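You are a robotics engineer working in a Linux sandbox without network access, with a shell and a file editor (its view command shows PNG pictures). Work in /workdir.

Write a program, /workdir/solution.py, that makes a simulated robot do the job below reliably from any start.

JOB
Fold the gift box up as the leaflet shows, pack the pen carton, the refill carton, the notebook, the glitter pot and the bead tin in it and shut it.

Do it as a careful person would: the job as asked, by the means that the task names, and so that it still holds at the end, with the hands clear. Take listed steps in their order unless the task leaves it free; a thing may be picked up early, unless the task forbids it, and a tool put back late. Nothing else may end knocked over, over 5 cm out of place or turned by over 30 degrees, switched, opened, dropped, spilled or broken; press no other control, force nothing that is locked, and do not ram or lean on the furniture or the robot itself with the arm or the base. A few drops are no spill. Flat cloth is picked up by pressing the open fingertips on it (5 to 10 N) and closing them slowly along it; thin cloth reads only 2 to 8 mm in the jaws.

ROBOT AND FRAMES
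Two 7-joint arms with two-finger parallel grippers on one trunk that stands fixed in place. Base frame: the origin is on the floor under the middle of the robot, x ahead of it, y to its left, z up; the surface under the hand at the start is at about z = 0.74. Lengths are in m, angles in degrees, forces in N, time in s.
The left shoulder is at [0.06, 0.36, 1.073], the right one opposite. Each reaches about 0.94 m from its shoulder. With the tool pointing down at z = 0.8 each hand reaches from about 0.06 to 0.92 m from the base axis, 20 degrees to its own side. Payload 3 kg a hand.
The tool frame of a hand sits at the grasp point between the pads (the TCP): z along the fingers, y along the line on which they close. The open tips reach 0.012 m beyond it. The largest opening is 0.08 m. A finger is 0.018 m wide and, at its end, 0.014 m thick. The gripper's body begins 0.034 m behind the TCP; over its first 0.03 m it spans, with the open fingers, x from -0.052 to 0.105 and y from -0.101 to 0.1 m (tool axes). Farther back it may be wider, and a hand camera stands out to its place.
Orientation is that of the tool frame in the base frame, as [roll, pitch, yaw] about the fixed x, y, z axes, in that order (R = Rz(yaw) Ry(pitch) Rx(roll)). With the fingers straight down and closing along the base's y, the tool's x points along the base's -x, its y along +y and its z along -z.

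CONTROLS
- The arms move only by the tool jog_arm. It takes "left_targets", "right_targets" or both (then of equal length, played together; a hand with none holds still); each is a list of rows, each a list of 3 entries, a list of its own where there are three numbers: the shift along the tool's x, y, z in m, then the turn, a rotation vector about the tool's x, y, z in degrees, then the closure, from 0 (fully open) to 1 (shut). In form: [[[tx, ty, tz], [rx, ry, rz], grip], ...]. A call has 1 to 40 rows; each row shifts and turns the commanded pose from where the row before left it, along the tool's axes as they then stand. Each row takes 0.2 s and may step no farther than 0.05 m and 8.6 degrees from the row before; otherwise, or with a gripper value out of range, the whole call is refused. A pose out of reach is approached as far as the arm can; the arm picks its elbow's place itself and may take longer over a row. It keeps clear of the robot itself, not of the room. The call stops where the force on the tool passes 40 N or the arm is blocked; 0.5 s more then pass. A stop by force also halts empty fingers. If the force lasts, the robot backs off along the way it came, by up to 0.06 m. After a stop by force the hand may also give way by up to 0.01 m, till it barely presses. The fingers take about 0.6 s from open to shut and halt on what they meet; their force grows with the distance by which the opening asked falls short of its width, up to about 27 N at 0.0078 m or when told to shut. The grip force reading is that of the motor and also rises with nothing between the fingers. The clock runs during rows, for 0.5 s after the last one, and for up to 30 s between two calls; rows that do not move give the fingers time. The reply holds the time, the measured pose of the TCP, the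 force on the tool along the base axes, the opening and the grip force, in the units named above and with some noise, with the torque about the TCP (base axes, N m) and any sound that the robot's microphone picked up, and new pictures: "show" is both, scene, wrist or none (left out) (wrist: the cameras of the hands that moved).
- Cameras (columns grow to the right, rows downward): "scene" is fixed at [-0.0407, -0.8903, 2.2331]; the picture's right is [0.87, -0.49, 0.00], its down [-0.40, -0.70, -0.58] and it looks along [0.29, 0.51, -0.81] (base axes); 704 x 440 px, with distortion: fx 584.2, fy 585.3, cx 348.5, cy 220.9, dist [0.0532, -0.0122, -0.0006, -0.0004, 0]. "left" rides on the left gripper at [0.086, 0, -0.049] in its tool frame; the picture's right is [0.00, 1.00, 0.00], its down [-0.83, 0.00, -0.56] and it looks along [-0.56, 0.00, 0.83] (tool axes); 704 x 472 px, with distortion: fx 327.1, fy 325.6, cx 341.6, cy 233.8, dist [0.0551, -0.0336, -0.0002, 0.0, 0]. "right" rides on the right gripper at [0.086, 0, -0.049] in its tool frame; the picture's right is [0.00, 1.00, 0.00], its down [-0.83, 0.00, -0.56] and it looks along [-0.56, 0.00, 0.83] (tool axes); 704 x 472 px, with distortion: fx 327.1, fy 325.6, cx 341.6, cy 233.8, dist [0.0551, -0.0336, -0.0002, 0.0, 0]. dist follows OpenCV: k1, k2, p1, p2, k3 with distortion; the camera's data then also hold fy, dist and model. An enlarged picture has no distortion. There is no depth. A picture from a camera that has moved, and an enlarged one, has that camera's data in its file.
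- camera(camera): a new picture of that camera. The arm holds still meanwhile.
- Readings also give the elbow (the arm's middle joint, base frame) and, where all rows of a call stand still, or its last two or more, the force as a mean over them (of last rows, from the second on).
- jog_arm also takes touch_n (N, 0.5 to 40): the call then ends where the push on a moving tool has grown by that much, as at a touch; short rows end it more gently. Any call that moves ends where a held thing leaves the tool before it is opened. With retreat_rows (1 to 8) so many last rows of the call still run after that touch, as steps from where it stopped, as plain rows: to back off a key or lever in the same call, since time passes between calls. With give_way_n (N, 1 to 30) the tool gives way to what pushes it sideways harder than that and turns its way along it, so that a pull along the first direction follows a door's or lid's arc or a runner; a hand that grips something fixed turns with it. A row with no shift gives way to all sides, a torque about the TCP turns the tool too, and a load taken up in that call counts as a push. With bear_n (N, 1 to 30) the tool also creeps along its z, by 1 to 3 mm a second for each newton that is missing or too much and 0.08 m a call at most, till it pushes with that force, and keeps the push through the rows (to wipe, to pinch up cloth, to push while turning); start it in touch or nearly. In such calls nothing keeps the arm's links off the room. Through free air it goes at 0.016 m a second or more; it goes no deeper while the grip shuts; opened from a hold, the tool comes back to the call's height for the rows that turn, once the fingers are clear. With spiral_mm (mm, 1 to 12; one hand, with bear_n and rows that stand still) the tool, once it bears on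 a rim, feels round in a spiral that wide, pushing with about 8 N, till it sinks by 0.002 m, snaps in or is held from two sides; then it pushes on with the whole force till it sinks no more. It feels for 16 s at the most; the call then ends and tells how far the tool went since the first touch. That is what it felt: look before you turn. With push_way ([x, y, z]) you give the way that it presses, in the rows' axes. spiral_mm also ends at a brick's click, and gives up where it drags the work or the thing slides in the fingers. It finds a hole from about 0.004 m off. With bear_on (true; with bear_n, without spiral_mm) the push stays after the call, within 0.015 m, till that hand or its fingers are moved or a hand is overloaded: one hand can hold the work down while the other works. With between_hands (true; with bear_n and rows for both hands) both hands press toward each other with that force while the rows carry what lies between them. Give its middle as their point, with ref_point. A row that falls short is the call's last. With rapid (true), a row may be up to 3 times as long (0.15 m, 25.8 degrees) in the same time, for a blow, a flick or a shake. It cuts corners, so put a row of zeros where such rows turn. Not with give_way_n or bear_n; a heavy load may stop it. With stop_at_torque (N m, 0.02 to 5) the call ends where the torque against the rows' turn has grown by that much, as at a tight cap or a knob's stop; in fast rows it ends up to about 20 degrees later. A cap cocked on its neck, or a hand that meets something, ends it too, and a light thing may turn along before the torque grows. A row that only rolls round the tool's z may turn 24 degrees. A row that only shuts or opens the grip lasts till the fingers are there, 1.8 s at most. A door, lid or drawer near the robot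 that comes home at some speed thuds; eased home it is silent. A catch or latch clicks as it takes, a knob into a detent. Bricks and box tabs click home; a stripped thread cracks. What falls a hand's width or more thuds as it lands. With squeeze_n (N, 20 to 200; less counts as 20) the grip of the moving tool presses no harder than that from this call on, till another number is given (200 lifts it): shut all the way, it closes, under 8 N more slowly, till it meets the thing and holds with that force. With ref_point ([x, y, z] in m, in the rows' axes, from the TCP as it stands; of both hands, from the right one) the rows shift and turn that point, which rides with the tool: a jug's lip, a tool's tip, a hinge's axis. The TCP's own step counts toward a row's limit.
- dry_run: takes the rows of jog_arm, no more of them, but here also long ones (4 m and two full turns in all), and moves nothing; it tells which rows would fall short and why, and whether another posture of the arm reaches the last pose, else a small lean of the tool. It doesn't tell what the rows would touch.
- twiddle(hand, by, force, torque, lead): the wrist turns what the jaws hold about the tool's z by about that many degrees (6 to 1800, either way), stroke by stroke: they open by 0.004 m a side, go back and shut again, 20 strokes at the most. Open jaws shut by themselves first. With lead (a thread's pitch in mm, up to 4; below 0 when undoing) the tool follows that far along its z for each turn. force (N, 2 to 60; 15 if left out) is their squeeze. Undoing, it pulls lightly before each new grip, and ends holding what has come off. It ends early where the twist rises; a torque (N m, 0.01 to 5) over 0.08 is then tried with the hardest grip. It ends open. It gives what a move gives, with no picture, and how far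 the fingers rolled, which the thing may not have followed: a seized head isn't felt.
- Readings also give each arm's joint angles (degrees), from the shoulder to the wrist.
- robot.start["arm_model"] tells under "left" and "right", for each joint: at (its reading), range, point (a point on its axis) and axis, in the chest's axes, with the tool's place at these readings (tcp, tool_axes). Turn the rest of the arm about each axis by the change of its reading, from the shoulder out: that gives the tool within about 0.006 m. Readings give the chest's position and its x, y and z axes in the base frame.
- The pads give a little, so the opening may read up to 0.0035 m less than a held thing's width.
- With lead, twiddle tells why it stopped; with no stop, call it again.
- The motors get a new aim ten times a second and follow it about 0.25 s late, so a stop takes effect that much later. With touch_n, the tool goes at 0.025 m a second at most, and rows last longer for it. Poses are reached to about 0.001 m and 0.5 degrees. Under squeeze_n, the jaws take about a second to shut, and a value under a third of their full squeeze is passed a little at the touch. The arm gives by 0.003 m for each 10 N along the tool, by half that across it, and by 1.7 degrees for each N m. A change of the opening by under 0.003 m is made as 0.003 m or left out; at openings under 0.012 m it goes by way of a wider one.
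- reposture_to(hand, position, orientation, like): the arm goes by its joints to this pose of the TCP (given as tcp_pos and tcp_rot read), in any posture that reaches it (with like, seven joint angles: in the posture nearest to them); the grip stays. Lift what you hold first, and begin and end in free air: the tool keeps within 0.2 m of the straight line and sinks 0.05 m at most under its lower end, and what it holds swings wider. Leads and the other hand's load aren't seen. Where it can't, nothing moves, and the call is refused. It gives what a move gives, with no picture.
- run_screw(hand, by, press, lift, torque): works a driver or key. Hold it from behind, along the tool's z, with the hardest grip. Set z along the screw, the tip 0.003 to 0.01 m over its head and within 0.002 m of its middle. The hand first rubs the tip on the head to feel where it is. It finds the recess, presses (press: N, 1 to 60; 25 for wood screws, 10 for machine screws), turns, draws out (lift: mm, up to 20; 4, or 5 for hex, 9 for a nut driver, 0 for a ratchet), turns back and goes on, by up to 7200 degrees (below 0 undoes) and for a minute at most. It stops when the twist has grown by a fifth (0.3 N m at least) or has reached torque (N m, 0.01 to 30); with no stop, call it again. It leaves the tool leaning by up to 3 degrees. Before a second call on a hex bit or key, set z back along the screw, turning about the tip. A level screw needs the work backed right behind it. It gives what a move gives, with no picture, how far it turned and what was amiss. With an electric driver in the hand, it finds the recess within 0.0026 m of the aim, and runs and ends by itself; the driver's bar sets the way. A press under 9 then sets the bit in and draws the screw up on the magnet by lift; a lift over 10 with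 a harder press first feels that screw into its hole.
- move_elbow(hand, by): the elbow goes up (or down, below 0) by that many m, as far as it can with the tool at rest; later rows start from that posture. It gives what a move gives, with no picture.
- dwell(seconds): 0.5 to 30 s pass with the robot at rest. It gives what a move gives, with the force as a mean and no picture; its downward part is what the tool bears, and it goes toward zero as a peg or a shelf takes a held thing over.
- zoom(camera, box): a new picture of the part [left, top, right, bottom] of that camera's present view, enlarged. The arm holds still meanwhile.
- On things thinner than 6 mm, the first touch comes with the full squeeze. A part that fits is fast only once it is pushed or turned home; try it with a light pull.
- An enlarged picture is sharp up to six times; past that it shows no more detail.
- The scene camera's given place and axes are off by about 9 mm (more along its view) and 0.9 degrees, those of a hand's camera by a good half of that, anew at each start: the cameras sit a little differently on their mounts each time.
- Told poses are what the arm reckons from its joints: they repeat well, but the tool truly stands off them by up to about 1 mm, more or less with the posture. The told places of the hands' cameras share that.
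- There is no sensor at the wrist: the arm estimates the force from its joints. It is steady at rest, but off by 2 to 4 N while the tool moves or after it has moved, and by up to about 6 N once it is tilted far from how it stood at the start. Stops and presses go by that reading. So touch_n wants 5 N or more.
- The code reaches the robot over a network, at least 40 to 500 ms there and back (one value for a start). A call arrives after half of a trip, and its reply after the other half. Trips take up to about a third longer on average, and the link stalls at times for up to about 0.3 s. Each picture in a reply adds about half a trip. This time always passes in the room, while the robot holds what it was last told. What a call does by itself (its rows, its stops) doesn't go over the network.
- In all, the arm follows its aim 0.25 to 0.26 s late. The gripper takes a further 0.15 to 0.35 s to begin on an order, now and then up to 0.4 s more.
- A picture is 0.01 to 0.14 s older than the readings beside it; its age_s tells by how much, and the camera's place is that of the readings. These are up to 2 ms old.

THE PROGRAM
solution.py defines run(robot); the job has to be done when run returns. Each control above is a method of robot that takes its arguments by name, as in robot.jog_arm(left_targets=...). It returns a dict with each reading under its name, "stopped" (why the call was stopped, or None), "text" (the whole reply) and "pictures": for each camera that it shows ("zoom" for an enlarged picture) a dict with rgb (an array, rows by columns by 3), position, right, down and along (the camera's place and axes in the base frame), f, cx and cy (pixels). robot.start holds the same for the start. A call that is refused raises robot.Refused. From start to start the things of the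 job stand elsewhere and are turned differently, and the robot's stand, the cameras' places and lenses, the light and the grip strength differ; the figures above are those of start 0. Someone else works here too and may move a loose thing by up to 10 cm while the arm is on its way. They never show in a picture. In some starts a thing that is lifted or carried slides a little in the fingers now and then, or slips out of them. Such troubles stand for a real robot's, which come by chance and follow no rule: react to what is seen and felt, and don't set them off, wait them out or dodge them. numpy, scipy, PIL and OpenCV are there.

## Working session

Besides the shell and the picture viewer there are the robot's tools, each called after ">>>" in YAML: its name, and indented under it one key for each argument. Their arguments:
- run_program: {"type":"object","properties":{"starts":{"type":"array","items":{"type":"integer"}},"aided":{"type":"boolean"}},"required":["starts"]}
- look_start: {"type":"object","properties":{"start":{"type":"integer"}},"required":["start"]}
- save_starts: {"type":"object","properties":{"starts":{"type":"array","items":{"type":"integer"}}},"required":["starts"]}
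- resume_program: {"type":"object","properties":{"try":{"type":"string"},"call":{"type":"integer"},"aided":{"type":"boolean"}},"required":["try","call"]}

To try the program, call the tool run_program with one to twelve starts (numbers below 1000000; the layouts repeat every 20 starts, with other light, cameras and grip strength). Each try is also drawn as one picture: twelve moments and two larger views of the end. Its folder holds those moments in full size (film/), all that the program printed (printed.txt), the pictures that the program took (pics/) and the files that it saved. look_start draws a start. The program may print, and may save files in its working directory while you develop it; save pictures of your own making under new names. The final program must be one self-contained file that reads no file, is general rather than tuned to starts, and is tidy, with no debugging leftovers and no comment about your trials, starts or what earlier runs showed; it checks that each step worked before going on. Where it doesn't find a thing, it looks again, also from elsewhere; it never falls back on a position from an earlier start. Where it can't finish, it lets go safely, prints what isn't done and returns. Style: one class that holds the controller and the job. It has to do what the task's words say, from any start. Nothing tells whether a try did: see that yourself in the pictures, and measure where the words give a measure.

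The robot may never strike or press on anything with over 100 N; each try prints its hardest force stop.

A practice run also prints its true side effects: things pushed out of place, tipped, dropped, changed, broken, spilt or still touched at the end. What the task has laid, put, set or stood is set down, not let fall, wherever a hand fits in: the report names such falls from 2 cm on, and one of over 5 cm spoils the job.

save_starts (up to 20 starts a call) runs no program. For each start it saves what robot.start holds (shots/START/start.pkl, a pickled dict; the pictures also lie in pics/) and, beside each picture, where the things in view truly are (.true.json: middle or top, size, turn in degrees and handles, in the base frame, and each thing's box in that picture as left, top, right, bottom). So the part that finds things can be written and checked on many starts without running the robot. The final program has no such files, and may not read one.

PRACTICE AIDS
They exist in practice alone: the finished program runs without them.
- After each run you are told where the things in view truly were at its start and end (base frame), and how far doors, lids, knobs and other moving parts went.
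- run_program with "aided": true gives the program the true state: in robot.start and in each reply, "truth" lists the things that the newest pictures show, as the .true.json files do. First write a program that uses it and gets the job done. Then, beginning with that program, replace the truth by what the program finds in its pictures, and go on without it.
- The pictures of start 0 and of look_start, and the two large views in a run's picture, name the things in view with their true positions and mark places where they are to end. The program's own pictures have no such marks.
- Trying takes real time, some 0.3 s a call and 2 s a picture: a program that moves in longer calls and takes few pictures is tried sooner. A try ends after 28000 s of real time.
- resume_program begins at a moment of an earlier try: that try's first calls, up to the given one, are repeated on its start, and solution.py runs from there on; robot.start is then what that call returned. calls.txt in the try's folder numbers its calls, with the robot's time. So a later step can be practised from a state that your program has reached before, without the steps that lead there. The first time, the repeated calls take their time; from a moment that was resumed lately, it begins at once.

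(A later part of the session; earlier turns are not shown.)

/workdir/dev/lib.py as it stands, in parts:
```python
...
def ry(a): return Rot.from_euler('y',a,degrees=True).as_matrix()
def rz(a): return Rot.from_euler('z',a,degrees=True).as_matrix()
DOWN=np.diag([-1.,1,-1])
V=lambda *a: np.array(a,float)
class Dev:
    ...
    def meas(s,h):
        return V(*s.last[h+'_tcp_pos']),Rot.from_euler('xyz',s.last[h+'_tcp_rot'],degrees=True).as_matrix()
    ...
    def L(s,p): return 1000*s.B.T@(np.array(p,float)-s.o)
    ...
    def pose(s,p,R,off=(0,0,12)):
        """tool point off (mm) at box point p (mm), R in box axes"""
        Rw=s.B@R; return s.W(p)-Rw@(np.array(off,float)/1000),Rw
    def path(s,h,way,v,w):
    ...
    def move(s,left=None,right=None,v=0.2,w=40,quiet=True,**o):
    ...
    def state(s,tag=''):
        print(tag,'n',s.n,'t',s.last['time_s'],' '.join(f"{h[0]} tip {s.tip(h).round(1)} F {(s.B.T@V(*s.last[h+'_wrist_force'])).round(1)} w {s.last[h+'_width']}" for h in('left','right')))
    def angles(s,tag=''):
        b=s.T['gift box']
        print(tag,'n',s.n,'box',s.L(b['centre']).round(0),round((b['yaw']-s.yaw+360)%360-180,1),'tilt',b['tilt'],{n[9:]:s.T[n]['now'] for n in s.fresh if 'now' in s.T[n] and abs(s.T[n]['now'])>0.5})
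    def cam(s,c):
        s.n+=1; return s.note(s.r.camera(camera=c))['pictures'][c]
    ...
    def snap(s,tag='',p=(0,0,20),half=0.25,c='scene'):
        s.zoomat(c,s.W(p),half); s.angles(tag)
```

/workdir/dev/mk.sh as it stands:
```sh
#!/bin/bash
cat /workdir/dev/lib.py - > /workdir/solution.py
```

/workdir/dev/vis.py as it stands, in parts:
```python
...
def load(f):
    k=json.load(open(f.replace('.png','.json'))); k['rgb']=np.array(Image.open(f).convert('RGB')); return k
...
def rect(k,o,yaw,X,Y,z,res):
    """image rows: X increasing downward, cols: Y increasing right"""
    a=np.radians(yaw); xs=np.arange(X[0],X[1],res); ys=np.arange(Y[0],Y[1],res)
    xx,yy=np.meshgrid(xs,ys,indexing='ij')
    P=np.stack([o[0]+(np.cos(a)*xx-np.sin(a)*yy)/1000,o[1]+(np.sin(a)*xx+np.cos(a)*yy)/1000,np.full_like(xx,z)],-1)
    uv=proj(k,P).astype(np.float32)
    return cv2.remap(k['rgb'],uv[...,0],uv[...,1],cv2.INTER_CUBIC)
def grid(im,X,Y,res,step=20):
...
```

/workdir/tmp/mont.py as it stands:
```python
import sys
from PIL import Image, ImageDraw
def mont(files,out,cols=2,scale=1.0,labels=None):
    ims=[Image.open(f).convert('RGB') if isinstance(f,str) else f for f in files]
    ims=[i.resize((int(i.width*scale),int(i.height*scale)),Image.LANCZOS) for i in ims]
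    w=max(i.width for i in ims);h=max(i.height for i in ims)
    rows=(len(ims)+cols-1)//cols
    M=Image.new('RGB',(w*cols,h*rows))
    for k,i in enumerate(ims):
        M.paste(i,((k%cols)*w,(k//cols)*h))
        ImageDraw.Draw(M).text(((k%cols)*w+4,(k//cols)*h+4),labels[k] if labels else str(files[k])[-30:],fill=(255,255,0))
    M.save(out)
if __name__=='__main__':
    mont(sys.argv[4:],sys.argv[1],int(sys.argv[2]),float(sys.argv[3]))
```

>>> run_program:
  starts: [10]
  aided: true

```text
start 10: the program ran to its end; ended at 17 s after 12 calls; force stops 2, the hardest at 43 N; side effects: none; picture: runs/004_start10/film.png
truly, at the start (base frame, m): gift box middle [0.576, -0.201, 0.741], turned 178.0 degrees; pen carton middle [0.607, 0.142, 0.768], turned -171.0 degrees; gift box inside top [0.576, -0.203, 0.743], turned 178.0 degrees; refill carton middle [0.606, 0.2, 0.766], turned -168.0 degrees; notebook middle [0.625, 0.298, 0.766], turned -165.0 degrees; glitter pot middle [0.539, 0.256, 0.767], turned -169.0 degrees; bead tin middle [0.524, 0.329, 0.767], turned -169.0 degrees; gift box left side middle [0.692, -0.205, 0.741], turned to 0.0 degrees (shut 90.0, open 0.0); gift box left front ear middle [0.696, -0.083, 0.741], turned to -0.0 degrees (shut 90.0, open 0.0); gift box front wall middle [0.581, -0.08, 0.741], turned to -0.0 degrees (shut 90.0, open 0.0); gift box wall top middle [0.582, -0.053, 0.741], turned to -0.0 degrees (shut 90.0, open 0.0); gift box inner wall middle [0.582, -0.026, 0.741], turned to 0.0 degrees (shut 90.0, open 0.0); gift box leaflet middle [0.902, -0.201, 0.873], turned -90.0 degrees; gift box left back ear middle [0.688, -0.325, 0.741], turned to 0.0 degrees (shut 90.0, open 0.0); gift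 box back wall middle [0.572, -0.322, 0.741], turned to -0.0 degrees (shut 90.0, open 0.0); order board middle [0.587, 0.245, 0.749], turned -169.0 degrees
truly, at the end (base frame, m): gift box middle [0.576, -0.201, 0.741], turned 178.0 degrees; pen carton middle [0.607, 0.142, 0.768], turned -171.0 degrees; gift box inside top [0.576, -0.203, 0.743], turned 178.0 degrees; refill carton middle [0.606, 0.2, 0.766], turned -168.0 degrees; notebook middle [0.625, 0.298, 0.766], turned -165.0 degrees; glitter pot middle [0.539, 0.256, 0.767], turned -169.0 degrees; bead tin middle [0.524, 0.329, 0.767], turned -169.0 degrees; gift box back wall middle [0.572, -0.322, 0.741], turned to -0.0 degrees (shut 90.0, open 0.0); gift box left side middle [0.692, -0.205, 0.741], turned to 0.0 degrees (shut 90.0, open 0.0); gift box right side middle [0.461, -0.197, 0.741], turned to 0.0 degrees (shut 90.0, open 0.0); gift box front wall middle [0.581, -0.08, 0.741], turned to -0.0 degrees (shut 90.0, open 0.0); gift box left back ear middle [0.688, -0.325, 0.741], turned to 0.0 degrees (shut 90.0, open 0.0); gift box wall top middle [0.582, -0.053, 0.741], turned to -0.0 degrees (shut 90.0, open 0.0); gift box right back ear middle [0.457, -0.317, 0.741], turned to 0.0 degrees (shut 90.0, open 0.0); gift box right front ear middle [0.465, -0.075, 0.741], turned to -0.0 degrees (shut 90.0, open 0.0); gift box inner wall middle [0.582, -0.026, 0.741], turned to 0.0 degrees (shut 90.0, open 0.0)
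truly, parts that move: gift box left side turns from 90 (shut) to 0 (open) degrees: 0 at the start, 0 to 0 on the way, 0 at the end; gift box left front ear turns from 90 (shut) to 0 (open) degrees: -0 at the start, -0 to -0 on the way, -0 at the end; gift box front wall turns from 90 (shut) to 0 (open) degrees: -0 at the start, -0 to -0 on the way, -0 at the end; gift box wall top turns from 90 (shut) to 0 (open) degrees: -0 at the start, -0 to -0 on the way, -0 at the end; gift box inner wall turns from 90 (shut) to 0 (open) degrees: 0 at the start, 0 to 0 on the way, 0 at the end; gift box left back ear turns from 90 (shut) to 0 (open) degrees: 0 at the start, 0 to 0 on the way, 0 at the end; gift box back wall turns from 90 (shut) to 0 (open) degrees: -0 at the start, -0 to -0 on the way, -0 at the end; gift box right front ear turns from 90 (shut) to 0 (open) degrees: -0 at the start, -0 to -0 on the way, -0 at the end
  call 7 stopped: stopped in row 14 (left hand): the force on the tool passed its limit at 40 N (the readings are from after the stop) (hand on the other arm); the commanded pose is now the measured one
  call 10 stopped: stopped in row 7 (left hand): the force on the tool passed its limit at 43 N (the readings are from after the stop) (hand on the other arm); the commanded pose is now the measured one
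 n 12 t 15.4 l tip [-21.4  39.9 195.2] F [0.4 0.2 1.8] w 0.08 r tip [  9.1 -29.1 152.4] F [ 1.3  0.3 -0.3] w 0.0235
```

```bash
cd /workdir; python3 - <<'E'
import sys; sys.path.insert(0,'dev')
from vis import *
import glob
fs=sorted(glob.glob('runs/004_start10/pics/00[1-9]_right.png')); print(fs)
X=(-160,160);res=0.45
out=[]
for f,Y in zip(fs[::-1],[(-380,-180),(-180,0),(0,220)]):
    k=load(f); out.append(grid(rect(k,(0.5762,-0.2013),-2.1,X,Y,0.743,res),X,Y,res))
Image.fromarray(np.hstack(out)).save('tmp/m.png')
E
```

```text
['runs/004_start10/pics/002_right.png', 'runs/004_start10/pics/004_right.png', 'runs/004_start10/pics/007_right.png']
```

View /workdir/tmp/m.png

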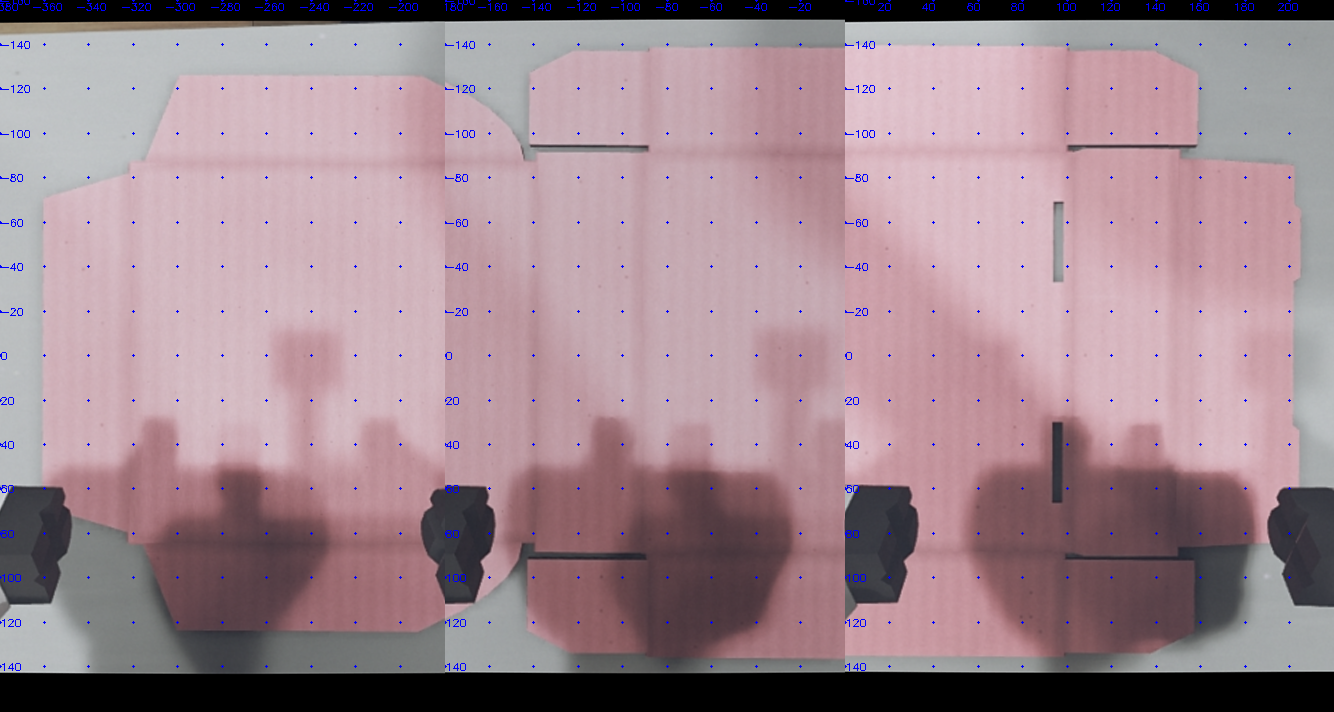

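```bash
cd /workdir; dev/mk.sh <<'E'
def run(robot):
    d=Dev(robot)
    RL=rz(-179)@DOWN
    d.move(right=[d.pose((-200,-60,200),DOWN)+(1,)])
    d.move(left=[d.pose((40,150,260),rz(-90)@DOWN),d.pose((45,20,120),RL),d.pose((45,20,10),RL)],right=[d.pose((-165,-30,15),DOWN)])
    d.state()
    r=d.move(left=[d.pose((45,20,-3),RL)],v=0.01,touch_n=6); d.state('touchL')
    r=d.move(left=[d.cmd['left']]*5,bear_n=15,bear_on=True); d.state('bear'); print(r['text'][:200])
    r=d.move(right=[d.pose((-165,-30,-5),DOWN)],v=0.01,touch_n=5); d.state('touchR')
    d.move(right=[d.pose((-152,-30,0.3),DOWN)],v=0.02); d.state()
    for x in (-149.5,-148.5,-147.5):
        d.move(right=[d.pose((x,-30,0.3),DOWN)],v=0.02); d.state()
    d.snap('a')
    for a in (5,10,20,30):
        t=np.radians(a)
        d.move(right=[d.pose((-91.5-47*np.cos(t)-9,-30,0.3+48*np.sin(t)),DOWN)],v=0.02); d.state(); d.angles()
    d.snap('b')
    d.move(right=[d.pose((-150,-30,26),DOWN)],v=0.02); d.snap('rel')
E
```

```text
(no output)
```

>>> run_program:
  starts: [10]
  aided: true

```text
start 10: the program ran to its end; ended at 32 s after 17 calls; force stops 1, the hardest at 40 N; side effects: gift box is still touched; picture: runs/005_start10/film.png
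truly, at the start (base frame, m): gift box middle [0.576, -0.201, 0.741], turned 178.0 degrees; pen carton middle [0.607, 0.142, 0.768], turned -171.0 degrees; gift box inside top [0.576, -0.203, 0.743], turned 178.0 degrees; refill carton middle [0.606, 0.2, 0.766], turned -168.0 degrees; notebook middle [0.625, 0.298, 0.766], turned -165.0 degrees; glitter pot middle [0.539, 0.256, 0.767], turned -169.0 degrees; bead tin middle [0.524, 0.329, 0.767], turned -169.0 degrees; gift box left side middle [0.692, -0.205, 0.741], turned to 0.0 degrees (shut 90.0, open 0.0); gift box left front ear middle [0.696, -0.083, 0.741], turned to -0.0 degrees (shut 90.0, open 0.0); gift box front wall middle [0.581, -0.08, 0.741], turned to -0.0 degrees (shut 90.0, open 0.0); gift box wall top middle [0.582, -0.053, 0.741], turned to -0.0 degrees (shut 90.0, open 0.0); gift box inner wall middle [0.582, -0.026, 0.741], turned to 0.0 degrees (shut 90.0, open 0.0); gift box leaflet middle [0.902, -0.201, 0.873], turned -90.0 degrees; gift box left back ear middle [0.688, -0.325, 0.741], turned to 0.0 degrees (shut 90.0, open 0.0); gift box back wall middle [0.572, -0.322, 0.741], turned to -0.0 degrees (shut 90.0, open 0.0); order board middle [0.587, 0.245, 0.749], turned -169.0 degrees
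truly, at the end (base frame, m): gift box middle [0.577, -0.202, 0.741], turned 178.0 degrees; pen carton middle [0.607, 0.142, 0.768], turned -171.0 degrees; gift box inside top [0.577, -0.204, 0.743], turned 178.0 degrees; refill carton middle [0.606, 0.2, 0.766], turned -168.0 degrees; notebook middle [0.625, 0.298, 0.766], turned -165.0 degrees; glitter pot middle [0.539, 0.256, 0.767], turned -169.0 degrees; bead tin middle [0.524, 0.329, 0.767], turned -169.0 degrees; gift box right side middle [0.462, -0.198, 0.742], turned to 0.0 degrees (shut 90.0, open 0.0); gift box left side middle [0.693, -0.206, 0.742], turned to 0.0 degrees (shut 90.0, open 0.0); gift box right back ear middle [0.458, -0.318, 0.742], turned to 0.0 degrees (shut 90.0, open 0.0); gift box front wall middle [0.582, -0.081, 0.742], turned to 0.0 degrees (shut 90.0, open 0.0); gift box left front ear middle [0.697, -0.084, 0.742], turned to 0.0 degrees (shut 90.0, open 0.0); gift box wall top middle [0.583, -0.054, 0.742], turned to -0.0 degrees (shut 90.0, open 0.0); gift box back wall middle [0.573, -0.323, 0.741], turned to 0.0 degrees (shut 90.0, open 0.0); gift box left back ear middle [0.688, -0.326, 0.742], turned to 0.0 degrees (shut 90.0, open 0.0); gift box right front ear middle [0.466, -0.075, 0.742], turned to 0.0 degrees (shut 90.0, open 0.0)
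truly, parts that move: gift box left side turns from 90 (shut) to 0 (open) degrees: 0 at the start, 0 to 0 on the way, 0 at the end; gift box left front ear turns from 90 (shut) to 0 (open) degrees: -0 at the start, -0 to -0 on the way, 0 at the end; gift box front wall turns from 90 (shut) to 0 (open) degrees: -0 at the start, -0 to -0 on the way, 0 at the end; gift box wall top turns from 90 (shut) to 0 (open) degrees: -0 at the start, -0 to -0 on the way, -0 at the end; gift box inner wall turns from 90 (shut) to 0 (open) degrees: 0 at the start, 0 to 0 on the way, 0 at the end; gift box left back ear turns from 90 (shut) to 0 (open) degrees: 0 at the start, 0 to 0 on the way, 0 at the end; gift box back wall turns from 90 (shut) to 0 (open) degrees: -0 at the start, -0 to -0 on the way, 0 at the end; gift box right side turns from 90 (shut) to 0 (open) degrees: 0 at the start, 0 to 0 on the way, 0 at the end
 n 2 t 9.7 l tip [45.3 19.1 11. ] F [-0.6  0.9  0.7] w 0.08 r tip [-165.1  -30.1   15. ] F [ 1.1 -0.2 -1.3] w 0.0
  call 3 stopped: stopped in row 7 (left hand): the force on the tool changed by as much as was asked; the commanded pose now lies on the row's line, as far along as the tool got
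touchL n 3 t 12.1 l tip [45.  18.8  3.2] F [0.5 0.2 1.3] w 0.08 r tip [-165.1  -30.1   15. ] F [ 1.1 -0.4 -1.3] w 0.0
bear n 4 t 14.1 l tip [45.2 18.7  3.1] F [-4.   2.4 14.7] w 0.0798 r tip [-165.3  -30.    15.2] F [ 1.1 -0.3 -1.3] w 0.0
time_s: 14.1
left_tcp_pos: [0.6218, -0.1839, 0.7551]
left_tcp_rot: [180.0, -0.1, -0.9]
left_wrist_force: [-3.9, 2.5, 14.7]
left_mean force: [-3.2, 2.15, 12.82]
left_still pressing with: 15
left_moment
  call 5 stopped: stopped in row 10 (right hand): the force on the tool changed by as much as was asked; the commanded pose now lies on the row's line, as far along as the tool got
touchR n 5 t 16.9 l tip [45.3 18.7  3.1] F [-3.4  2.  14.2] w 0.0798 r tip [-165.9  -29.7    0.5] F [ 0.3  0.7 -0.8] w 0.0
 n 6 t 18.7 l tip [45.3 18.6  3.1] F [-3.6  1.9 14. ] w 0.0798 r tip [-151.6  -30.4    0.4] F [-1.3  0.1  0.7] w 0.0
 n 7 t 19.9 l tip [45.3 18.6  3.1] F [-3.5  1.7 14.5] w 0.0798 r tip [-149.2  -30.     0.2] F [-1.  -0.5  1.7] w 0.0
  call 8 stopped: stopped in row 1 (right hand): the force on the tool passed its limit at 40 N (the readings are from after the stop); the commanded pose is now the measured one
 n 8 t 21.4 l tip [45.4 18.7  3.2] F [0.6 1.  3. ] w 0.08 r tip [-147.8  -30.2    0.2] F [ 0.2 -0.6  1.9] w 0.0
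 n 9 t 22.5 l tip [45.3 18.6  3.2] F [0.2 0.2 1.8] w 0.08 r tip [-147.8  -30.1    0.2] F [ 0.9 -0.3  0. ] w 0.0
a n 10 box [ 1. -1.  1.] 0.0 tilt 0 {}
 n 11 t 24.5 l tip [45.4 18.6  3.2] F [0.6 0.4 1.5] w 0.08 r tip [-148.   -30.3    4.1] F [ 0.5  0.3 -2. ] w 0.0
 n 11 box [ 1. -1.  1.] 0.0 tilt 0 {}
 n 12 t 25.8 l tip [45.3 18.6  3.2] F [-0.   0.4  2.1] w 0.08 r tip [-146.6  -29.6    8.3] F [-0.1  0.2 -1.9] w 0.0
 n 12 box [ 1. -1.  1.] 0.0 tilt 0 {}
 n 13 t 27.4 l tip [45.4 18.6  3.2] F [0.6 0.3 1.7] w 0.08 r tip [-144.4  -30.3   16.4] F [-0.1  0.4 -1. ] w 0.0
 n 13 box [ 1. -1.  1.] 0.0 tilt 0 {}
 n 14 t 29.2 l tip [45.4 18.6  3.2] F [0.4 0.  0.9] w 0.08 r tip [-140.4  -29.9   24.7] F [-0.   0.9 -1.4] w 0.0
 n 14 box [ 1. -1.  1.] 0.0 tilt 0 {}
b n 15 box [ 1. -1.  1.] 0.0 tilt 0 {}
rel n 17 box [ 1. -1.  1.] 0.0 tilt 0 {}
```

```bash
cd /workdir; cat runs/005_start10/calls.txt | head -12; python3 tmp/mont.py tmp/m.png 2 1.0 runs/005_start10/pics/*zoom.png runs/004_start10/pics/*zoom.png
```

```text
1 2.5 s jog_arm
2 9.7 s jog_arm
3 12.1 s jog_arm
4 14.1 s jog_arm
5 16.9 s jog_arm
6 18.7 s jog_arm
7 19.9 s jog_arm
8 21.4 s jog_arm
9 22.5 s jog_arm
10 23.0 s zoom
11 24.5 s jog_arm
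12 25.8 s jog_arm
```

View /workdir/tmp/m.png

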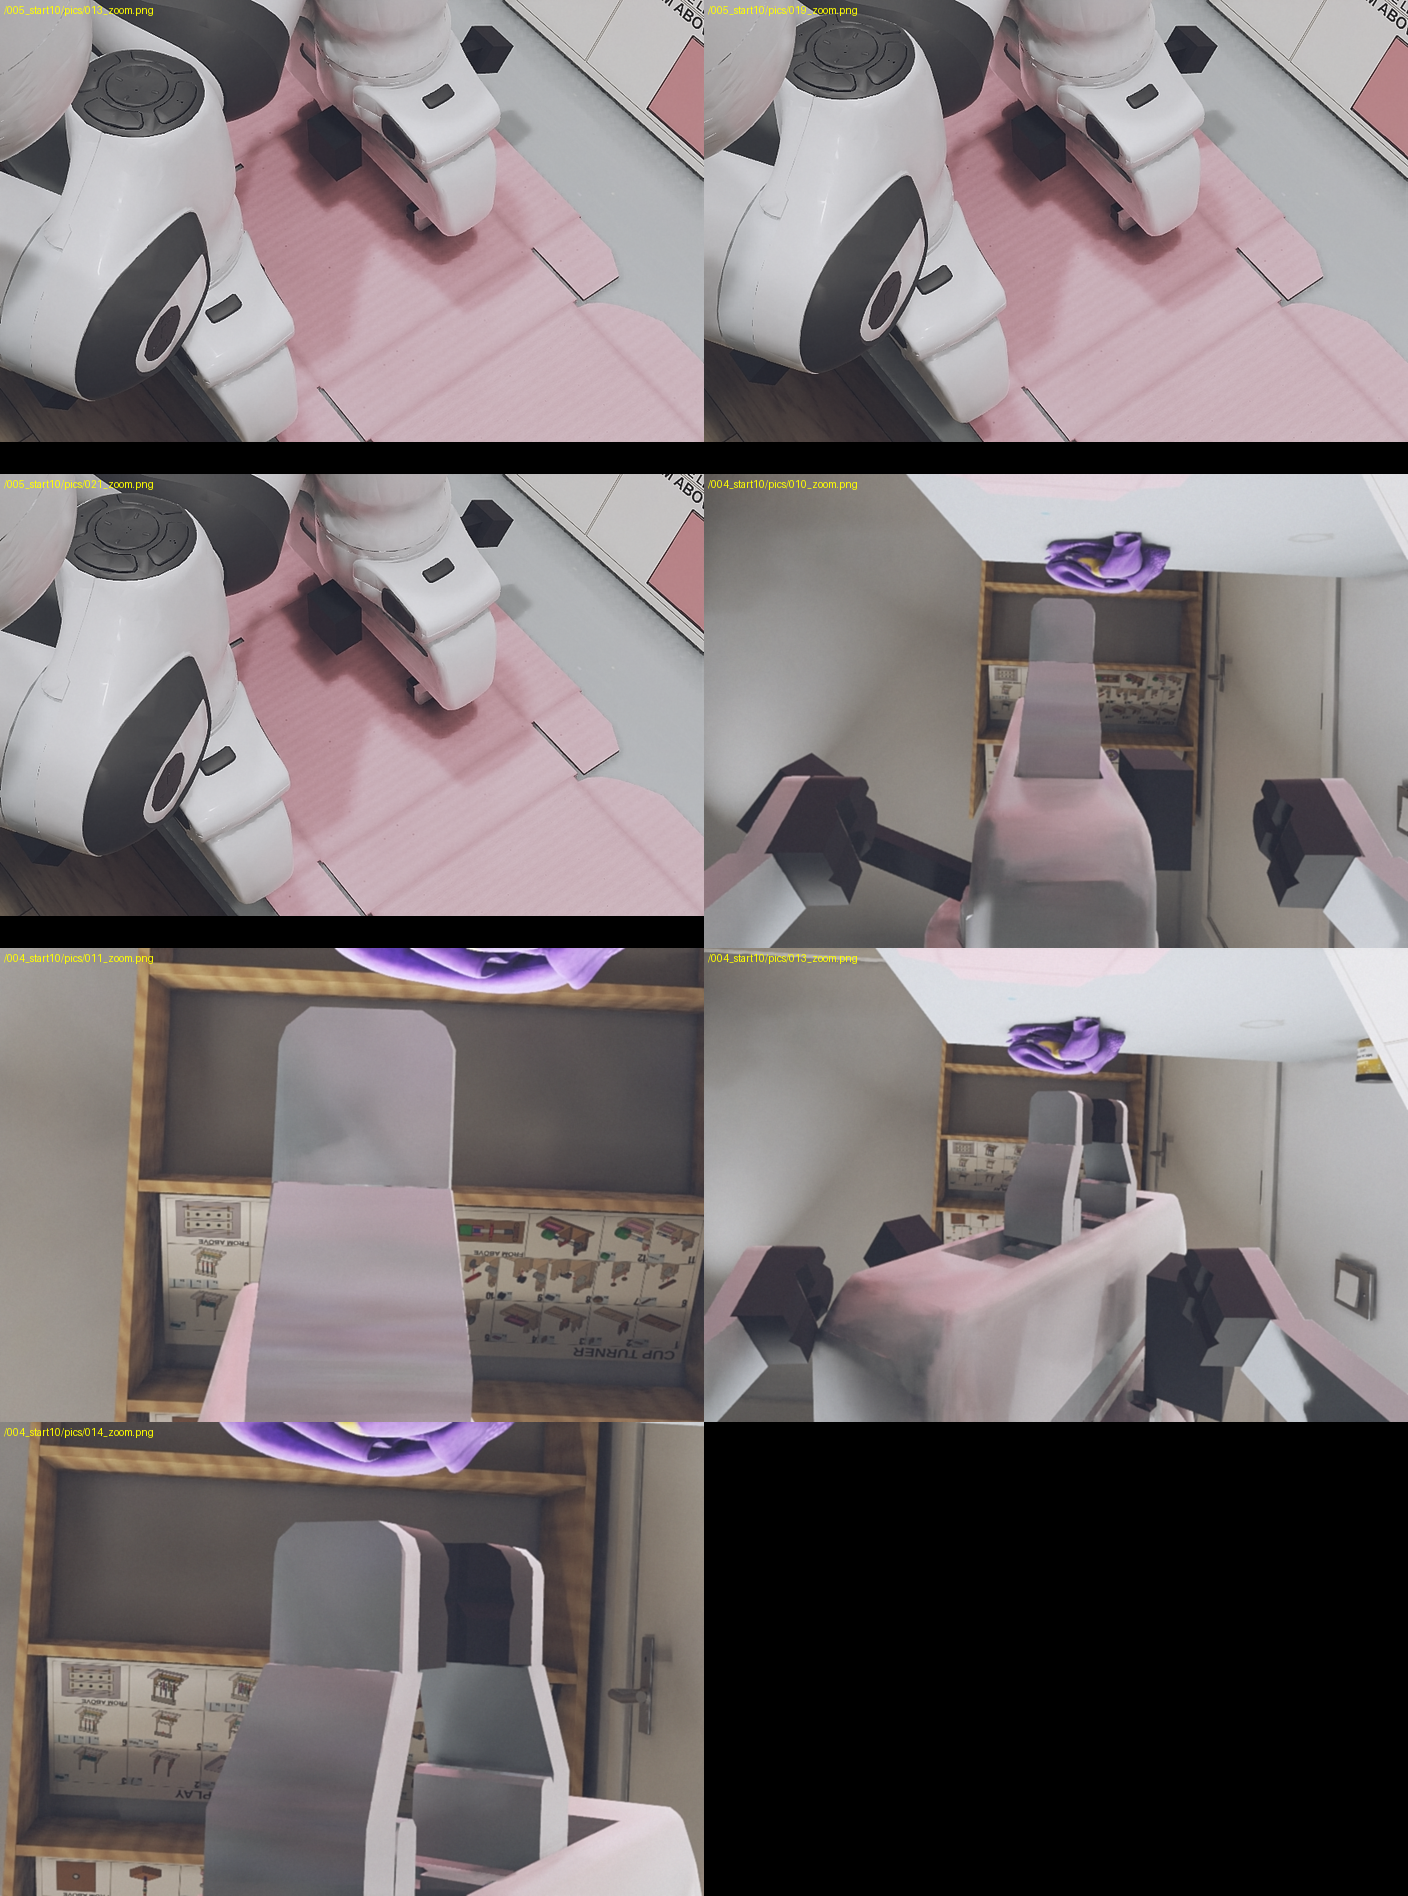

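```bash
cd /workdir; dev/mk.sh <<'E'
def run(robot):
    d=Dev(robot)
    RL=rz(-90)@DOWN
    RR=ry(-5)@rz(90)@DOWN   # tool y -> -X
    A=(0,40,12)
    d.move(right=[d.pose((-150,-60,100),RR,A)],left=[d.pose((0,150,200),RL)])
    d.move(left=[d.pose((-30,110,10),RL)],right=[d.pose((-146,-40,10),RR,A)])
    r=d.move(left=[d.cmd['left']]*8,bear_n=12,bear_on=True); d.state('bear')
    r=d.move(right=[d.pose((-146,-40,-5),RR,A)],v=0.01,touch_n=5); d.state('touchR')
    def st(t):
        p,R=d.meas('right'); print(t,'A',d.L(p+R@V(*A)/1000).round(1),'F',(d.B.T@V(*d.last['right_wrist_force'])).round(1),'FL',(d.B.T@V(*d.last['left_wrist_force'])).round(1),d.T['gift box right side']['now'],d.T['gift box']['centre'])
    st('t')
    p,R=d.meas('right'); z=d.L(p+R@V(*A)/1000)[2]+0.2
    d.cam('right')
    for x in (-141,-140,-139.5,-139,-138.5,-138):
        d.move(right=[d.pose((x,-40,z),RR,A)],v=0.01); st(x)
    for a in (3,6,10,20,30,45):
        t=np.radians(a)
        d.move(right=[d.pose((-91.5-46.5*np.cos(t)-1.5*np.sin(t),-40,z+48*np.sin(t)),RR,A)],v=0.02); st(a)
    d.cam('right'); st('pic')
    d.move(right=[d.pose((-150,-40,35),RR,A)],v=0.02); d.cam('right'); st('rel')
E
```

```text
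(no output)
```

>>> run_program:
  starts: [10]
  aided: true

```text
start 10: the program ran to its end; ended at 31 s after 20 calls; force stops 0; side effects: gift box front is still touched; picture: runs/006_start10/film.png
truly, at the start (base frame, m): gift box middle [0.576, -0.201, 0.741], turned 178.0 degrees; pen carton middle [0.607, 0.142, 0.768], turned -171.0 degrees; gift box inside top [0.576, -0.203, 0.743], turned 178.0 degrees; refill carton middle [0.606, 0.2, 0.766], turned -168.0 degrees; notebook middle [0.625, 0.298, 0.766], turned -165.0 degrees; glitter pot middle [0.539, 0.256, 0.767], turned -169.0 degrees; bead tin middle [0.524, 0.329, 0.767], turned -169.0 degrees; gift box left side middle [0.692, -0.205, 0.741], turned to 0.0 degrees (shut 90.0, open 0.0); gift box left front ear middle [0.696, -0.083, 0.741], turned to -0.0 degrees (shut 90.0, open 0.0); gift box front wall middle [0.581, -0.08, 0.741], turned to -0.0 degrees (shut 90.0, open 0.0); gift box wall top middle [0.582, -0.053, 0.741], turned to -0.0 degrees (shut 90.0, open 0.0); gift box inner wall middle [0.582, -0.026, 0.741], turned to 0.0 degrees (shut 90.0, open 0.0); gift box leaflet middle [0.902, -0.201, 0.873], turned -90.0 degrees; gift box left back ear middle [0.688, -0.325, 0.741], turned to 0.0 degrees (shut 90.0, open 0.0); gift box back wall middle [0.572, -0.322, 0.741], turned to -0.0 degrees (shut 90.0, open 0.0); order board middle [0.587, 0.245, 0.749], turned -169.0 degrees
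truly, at the end (base frame, m): gift box middle [0.577, -0.202, 0.742], turned 178.0 degrees; pen carton middle [0.607, 0.142, 0.768], turned -171.0 degrees; gift box inside top [0.577, -0.203, 0.743], turned 178.0 degrees; refill carton middle [0.606, 0.2, 0.766], turned -168.0 degrees; notebook middle [0.625, 0.298, 0.766], turned -165.0 degrees; glitter pot middle [0.539, 0.256, 0.767], turned -169.0 degrees; bead tin middle [0.524, 0.329, 0.767], turned -169.0 degrees; gift box front wall middle [0.581, -0.081, 0.741], turned to -0.0 degrees (shut 90.0, open 0.0); gift box wall top middle [0.582, -0.054, 0.741], turned to 0.0 degrees (shut 90.0, open 0.0); gift box right side middle [0.461, -0.198, 0.742], turned to 0.0 degrees (shut 90.0, open 0.0); gift box inner wall middle [0.583, -0.027, 0.742], turned to 0.0 degrees (shut 90.0, open 0.0); gift box right front ear middle [0.466, -0.075, 0.741], turned to 0.0 degrees (shut 90.0, open 0.0); gift box right back ear middle [0.457, -0.318, 0.742], turned to -0.0 degrees (shut 90.0, open 0.0); gift box back wall middle [0.573, -0.322, 0.742], turned to -0.0 degrees (shut 90.0, open 0.0); gift box left front ear middle [0.697, -0.083, 0.741], turned to 0.0 degrees (shut 90.0, open 0.0); gift box left side middle [0.693, -0.206, 0.742], turned to 0.0 degrees (shut 90.0, open 0.0)
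truly, parts that move: gift box left side turns from 90 (shut) to 0 (open) degrees: 0 at the start, 0 to 0 on the way, 0 at the end; gift box left front ear turns from 90 (shut) to 0 (open) degrees: -0 at the start, -0 to -0 on the way, 0 at the end; gift box front wall turns from 90 (shut) to 0 (open) degrees: -0 at the start, -0 to -0 on the way, -0 at the end; gift box wall top turns from 90 (shut) to 0 (open) degrees: -0 at the start, -0 to -0 on the way, 0 at the end; gift box inner wall turns from 90 (shut) to 0 (open) degrees: 0 at the start, 0 to 0 on the way, 0 at the end; gift box left back ear turns from 90 (shut) to 0 (open) degrees: 0 at the start, 0 to 0 on the way, 0 at the end; gift box back wall turns from 90 (shut) to 0 (open) degrees: -0 at the start, -0 to -0 on the way, -0 at the end; gift box right side turns from 90 (shut) to 0 (open) degrees: 0 at the start, 0 to 0 on the way, 0 at the end
  call 3 left off by 0.0067
bear n 3 t 8.0 l tip [-30.3 109.5   3.3] F [-2.1  4.4 12. ] w 0.08 r tip [-106.5  -40.1   13.5] F [ 0.6 -0.4 -0.6] w 0.08
  call 4 stopped: stopped in row 6 (right hand): the force on the tool changed by as much as was asked; the commanded pose now lies on the row's line, as far along as the tool got
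touchR n 4 t 10.3 l tip [-30.2 109.4   3.3] F [-1.8  4.2 11.8] w 0.08 r tip [-106.1  -40.     5.1] F [-0.   0.4  0. ] w 0.08
t A [-145.9  -40.     1.6] F [-0.   0.4  0. ] FL [-1.8  4.2 11.8] 0.0 [0.577, -0.202, 0.741]
-141 A [-140.7  -40.2    1.6] F [-1.5 -1.   3.7] FL [-1.4  4.1 11.6] 0.0 [0.577, -0.202, 0.741]
-140 A [-140.3  -40.4    2. ] F [-0.1  0.1 -0.6] FL [-1.8  4.2 12.1] 0.0 [0.577, -0.202, 0.741]
-139.5 A [-139.3  -39.8    2.1] F [-0.3  0.2 -0.5] FL [-1.8  4.  12.1] 0.0 [0.577, -0.202, 0.741]
-139 A [-139.3  -39.7    2.1] F [-0.3  0.2 -0.6] FL [-1.6  4.  11.9] 0.0 [0.577, -0.202, 0.741]
-138.5 A [-139.3  -39.7    2.1] F [-0.3  0.2 -0.5] FL [-1.6  3.9 11.8] 0.0 [0.577, -0.202, 0.741]
-138 A [-138.4  -39.8    2.5] F [-1.3  0.1 -0.9] FL [-1.4  3.9 11.8] 0.0 [0.577, -0.202, 0.741]
3 A [-138.4  -39.6    4.4] F [-0.4  0.5 -0.8] FL [-1.1  3.7 11.4] 0.0 [0.577, -0.202, 0.742]
6 A [-138.4  -40.1    6.6] F [-0.2  0.4 -0.1] FL [-1.3  3.8 11.8] 0.0 [0.577, -0.202, 0.742]
10 A [-137.7  -39.9   10.3] F [ 0.5  0.3 -0.9] FL [-1.   3.6 11.4] 0.0 [0.577, -0.202, 0.742]
20 A [-135.6  -39.3   18.2] F [-0.8 -0.1 -0.5] FL [-0.7  3.2 11. ] 0.0 [0.577, -0.202, 0.742]
30 A [-133.1  -40.5   25.3] F [-0.7  0.4 -0.6] FL [-1.   3.5 11.3] 0.0 [0.577, -0.202, 0.742]
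45 A [-126.   -39.7   35.9] F [-1.3 -0.3 -0.6] FL [-1.   4.  11.8] 0.0 [0.577, -0.202, 0.742]
pic A [-126.   -39.7   35.9] F [-1.3 -0.3 -0.6] FL [-1.   4.  11.8] 0.0 [0.577, -0.202, 0.742]
rel A [-149.9  -39.5   35. ] F [-0.6  0.2 -0.2] FL [-0.9  3.4 11.2] 0.0 [0.577, -0.202, 0.742]
```

```bash
cd /workdir; dev/mk.sh <<'E'
def run(robot):
    d=Dev(robot,(0.5765,-0.2015,-2.1))
    RR=ry(-2)@rz(90)@DOWN   # tool y -> -X
    A=(0,40,12)
    def st(t):
        p,R=d.meas('right'); print(t,'A',d.L(p+R@V(*A)/1000).round(1),'F',(d.B.T@V(*d.last['right_wrist_force'])).round(1),'FL',(d.B.T@V(*d.last['left_wrist_force'])).round(1),d.T['gift box right side']['now'],d.T['gift box']['centre'])
    def here():
        p,R=d.meas('right'); return d.L(p+R@V(*A)/1000)
    d.cam('right')
    RR=ry(-4)@rz(90)@DOWN
    d.move(right=[d.pose((-143,-40,1.2),RR,A)],v=0.01); st('0')
    r=d.move(right=[d.pose((-130,-40,1.2),RR,A)],v=0.003,touch_n=6); st('touch')
    r=d.move(right=[d.cmd['right']]*4,bear_n=7,push_way=[0,-1,0]); st('bear'); print(r['text'][:100])
    for dz in (2,2,4,8,8,8):
        p,R=d.meas('right')
        r=d.move(right=[(p+V(0,0,dz/1000),R)],v=0.005,bear_n=7,push_way=[0,-1,0]); st(dz)
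    d.cam('right'); st('pic')
    d.move(right=[d.pose((-150,-40,35),RR,A)],v=0.02); d.cam('right'); st('rel')
E
```

```text
(no output)
```

>>> resume_program:
  try: "006_start10"
  call: 4
  aided: true

```text
start 10: the program ran to its end; ended at 93 s after 23 calls; force stops 0; side effects: gift box is still touched; gift box front is still touched; picture: runs/007_start10/film.png
truly, at the start (base frame, m): gift box middle [0.576, -0.201, 0.741], turned 178.0 degrees; pen carton middle [0.607, 0.142, 0.768], turned -171.0 degrees; gift box inside top [0.576, -0.203, 0.743], turned 178.0 degrees; refill carton middle [0.606, 0.2, 0.766], turned -168.0 degrees; notebook middle [0.625, 0.298, 0.766], turned -165.0 degrees; glitter pot middle [0.539, 0.256, 0.767], turned -169.0 degrees; bead tin middle [0.524, 0.329, 0.767], turned -169.0 degrees; gift box left side middle [0.692, -0.205, 0.741], turned to 0.0 degrees (shut 90.0, open 0.0); gift box left front ear middle [0.696, -0.083, 0.741], turned to -0.0 degrees (shut 90.0, open 0.0); gift box front wall middle [0.581, -0.08, 0.741], turned to -0.0 degrees (shut 90.0, open 0.0); gift box wall top middle [0.582, -0.053, 0.741], turned to -0.0 degrees (shut 90.0, open 0.0); gift box inner wall middle [0.582, -0.026, 0.741], turned to 0.0 degrees (shut 90.0, open 0.0); gift box leaflet middle [0.902, -0.201, 0.873], turned -90.0 degrees; gift box left back ear middle [0.688, -0.325, 0.741], turned to 0.0 degrees (shut 90.0, open 0.0); gift box back wall middle [0.572, -0.322, 0.741], turned to -0.0 degrees (shut 90.0, open 0.0); order board middle [0.587, 0.245, 0.749], turned -169.0 degrees
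truly, at the end (base frame, m): gift box middle [0.585, -0.198, 0.742], turned -179.0 degrees; pen carton middle [0.607, 0.142, 0.768], turned -171.0 degrees; gift box inside top [0.585, -0.2, 0.743], turned -179.0 degrees; refill carton middle [0.606, 0.2, 0.766], turned -168.0 degrees; notebook middle [0.625, 0.298, 0.766], turned -165.0 degrees; glitter pot middle [0.539, 0.256, 0.767], turned -169.0 degrees; bead tin middle [0.524, 0.329, 0.767], turned -169.0 degrees; gift box front wall middle [0.582, -0.077, 0.741], turned to 0.0 degrees (shut 90.0, open 0.0); gift box wall top middle [0.582, -0.05, 0.741], turned to 0.1 degrees (shut 90.0, open 0.0); gift box right side middle [0.469, -0.201, 0.742], turned to 0.1 degrees (shut 90.0, open 0.0); gift box inner wall middle [0.581, -0.023, 0.742], turned to -0.0 degrees (shut 90.0, open 0.0); gift box right front ear middle [0.467, -0.078, 0.742], turned to 0.0 degrees (shut 90.0, open 0.0); gift box right back ear middle [0.472, -0.321, 0.742], turned to -0.0 degrees (shut 90.0, open 0.0); gift box left front ear middle [0.698, -0.073, 0.742], turned to 0.0 degrees (shut 90.0, open 0.0); gift box back wall middle [0.587, -0.319, 0.742], turned to -0.2 degrees (shut 90.0, open 0.0); gift box left side middle [0.7, -0.196, 0.742], turned to 0.0 degrees (shut 90.0, open 0.0)
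truly, parts that move: gift box left side turns from 90 (shut) to 0 (open) degrees: 0 at the start, 0 to 0 on the way, 0 at the end; gift box left front ear turns from 90 (shut) to 0 (open) degrees: -0 at the start, -0 to 0.1 on the way, 0 at the end; gift box front wall turns from 90 (shut) to 0 (open) degrees: -0 at the start, -0 to -0 on the way, 0 at the end; gift box wall top turns from 90 (shut) to 0 (open) degrees: -0 at the start, -0 to 0.1 on the way, 0.1 at the end; gift box inner wall turns from 90 (shut) to 0 (open) degrees: 0 at the start, 0 to 0 on the way, -0 at the end; gift box left back ear turns from 90 (shut) to 0 (open) degrees: 0 at the start, 0 to 0 on the way, -0 at the end; gift box back wall turns from 90 (shut) to 0 (open) degrees: -0 at the start, -0.2 to -0 on the way, -0.2 at the end; gift box right side turns from 90 (shut) to 0 (open) degrees: 0 at the start, 0 to 0.1 on the way, 0.1 at the end
0 A [-143.3  -40.     1.2] F [-1.7 -0.3  2.9] FL [-1.9  4.3 12.1] 0.0 [0.577, -0.202, 0.741]
  call 3 stopped: stopped in row 21 (right hand): the force on the tool changed by as much as was asked; the commanded pose now lies on the row's line, as far along as the tool got
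touch A [-133.5  -40.5    1.9] F [-0.5 -0.3  0. ] FL [ 2.6  2.8 11.9] 0.1 [0.582, -0.2, 0.742]
bear A [-131.2  -40.5    1.6] F [-4.6 -1.2 -0.1] FL [ 3.   2.4 11.7] 0.0 [0.583, -0.2, 0.741]
time_s: 19.4
left_tcp_pos: [0.5515, -0.0906, 0.7552]
left_tcp_rot: [179.9, 0.0, 88.4]
left_wrist_for
  call 5 right off by 0.0058
2 A [-125.5  -40.     4.1] F [ 1.3  0.6 -1.1] FL [ 2.8  3.  11.5] 0.1 [0.585, -0.198, 0.742]
  call 6 right off by 0.0247
2 A [-100.8  -38.8    8. ] F [-1.4  0.2 -0.5] FL [ 3.2  2.5 10.8] 0.1 [0.585, -0.198, 0.742]
  call 7 right off by 0.0429
4 A [-58.  -39.9  15.9] F [-1.2  0.7 -0.3] FL [ 2.1  3.1 12.2] 0.1 [0.585, -0.198, 0.742]
  call 8 right off by 0.1174
  call 9 right off by 0.1276
8 A [ 69.1 -41.2  36.7] F [-0.6 -0.5  0.6] FL [ 2.5  2.9 11.6] 0.1 [0.585, -0.198, 0.742]
  call 10 right off by 0.1993
  call 11 right off by 0.2332
  call 12 right off by 0.2042
  call 13 right off by 0.1953
8 A [263.5 -43.2  63.6] F [ 0.1  0.4 -1. ] FL [ 2.2  2.8 11.9] 0.1 [0.585, -0.198, 0.742]
  call 14 right off by 0.1554
  call 15 right off by 0.1162
  call 16 right off by 0.0764
  call 17 right off by 0.0366
  call 18 right off by 0.0067
8 A [264.2 -44.8  65. ] F [ 0.4  0.2 -1.3] FL [ 2.3  2.7 11.7] 0.1 [0.585, -0.198, 0.742]
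pic A [264.2 -44.8  65. ] F [ 0.4  0.2 -1.3] FL [ 2.3  2.7 11.7] 0.1 [0.585, -0.198, 0.742]
  call 20 right off by 0.0065
  call 21 right off by 0.0068
  call 22 right off by 0.008
rel A [-149.3  -40.    26.7] F [ 0.  -0.1 -0.8] FL [ 2.3  2.4 11.3] 0.1 [0.585, -0.198, 0.742]
```

```bash
cd /workdir; dev/mk.sh <<'E'
def run(robot):
    d=Dev(robot)
    RL=ry(8)@rz(-179)@DOWN
    RR=ry(-3)@rz(90)@DOWN   # tool y -> -X
    A=(0,40,12)
    def here():
        p,R=d.meas('right'); return d.L(p+R@V(*A)/1000)
    def st(t):
        print(t,'A',here().round(1),'F',(d.B.T@V(*d.last['right_wrist_force'])).round(1),'FL',(d.B.T@V(*d.last['left_wrist_force'])).round(1),d.T['gift box right side']['now'],d.T['gift box']['centre'])
    d.move(right=[d.pose((-180,-40,100),RR,A)])
    d.move(left=[d.pose((40,150,260),rz(-90)@DOWN),d.pose((70,0,120),RL),d.pose((70,0,6),RL)],right=[d.pose((-146,0,6),RR,A)])
    r=d.move(left=[d.cmd['left']]*10,bear_n=25,bear_on=True); d.state('bear')
    r=d.move(right=[d.pose((-146,0,-5),RR,A)],v=0.005,touch_n=5); st('touchR')
    d.cam('right')
    z=here()[2]-0.5
    for x in (-141,-139,-138,-137,-136):
        d.move(right=[d.pose((x,0,z),RR,A)],v=0.005); st(x)
    for a in (2,4,6,10,20,30,45):
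        t=np.radians(a)
        d.move(right=[d.pose((-91.5-44.5*np.cos(t)-1.5*np.sin(t),0,z+48*np.sin(t)),RR,A)],v=0.01); st(a)
    d.cam('right'); st('pic')
    d.move(right=[d.pose((-150,0,35),RR,A)],v=0.02); d.cam('right'); st('rel')
E
```

```text
(no output)
```

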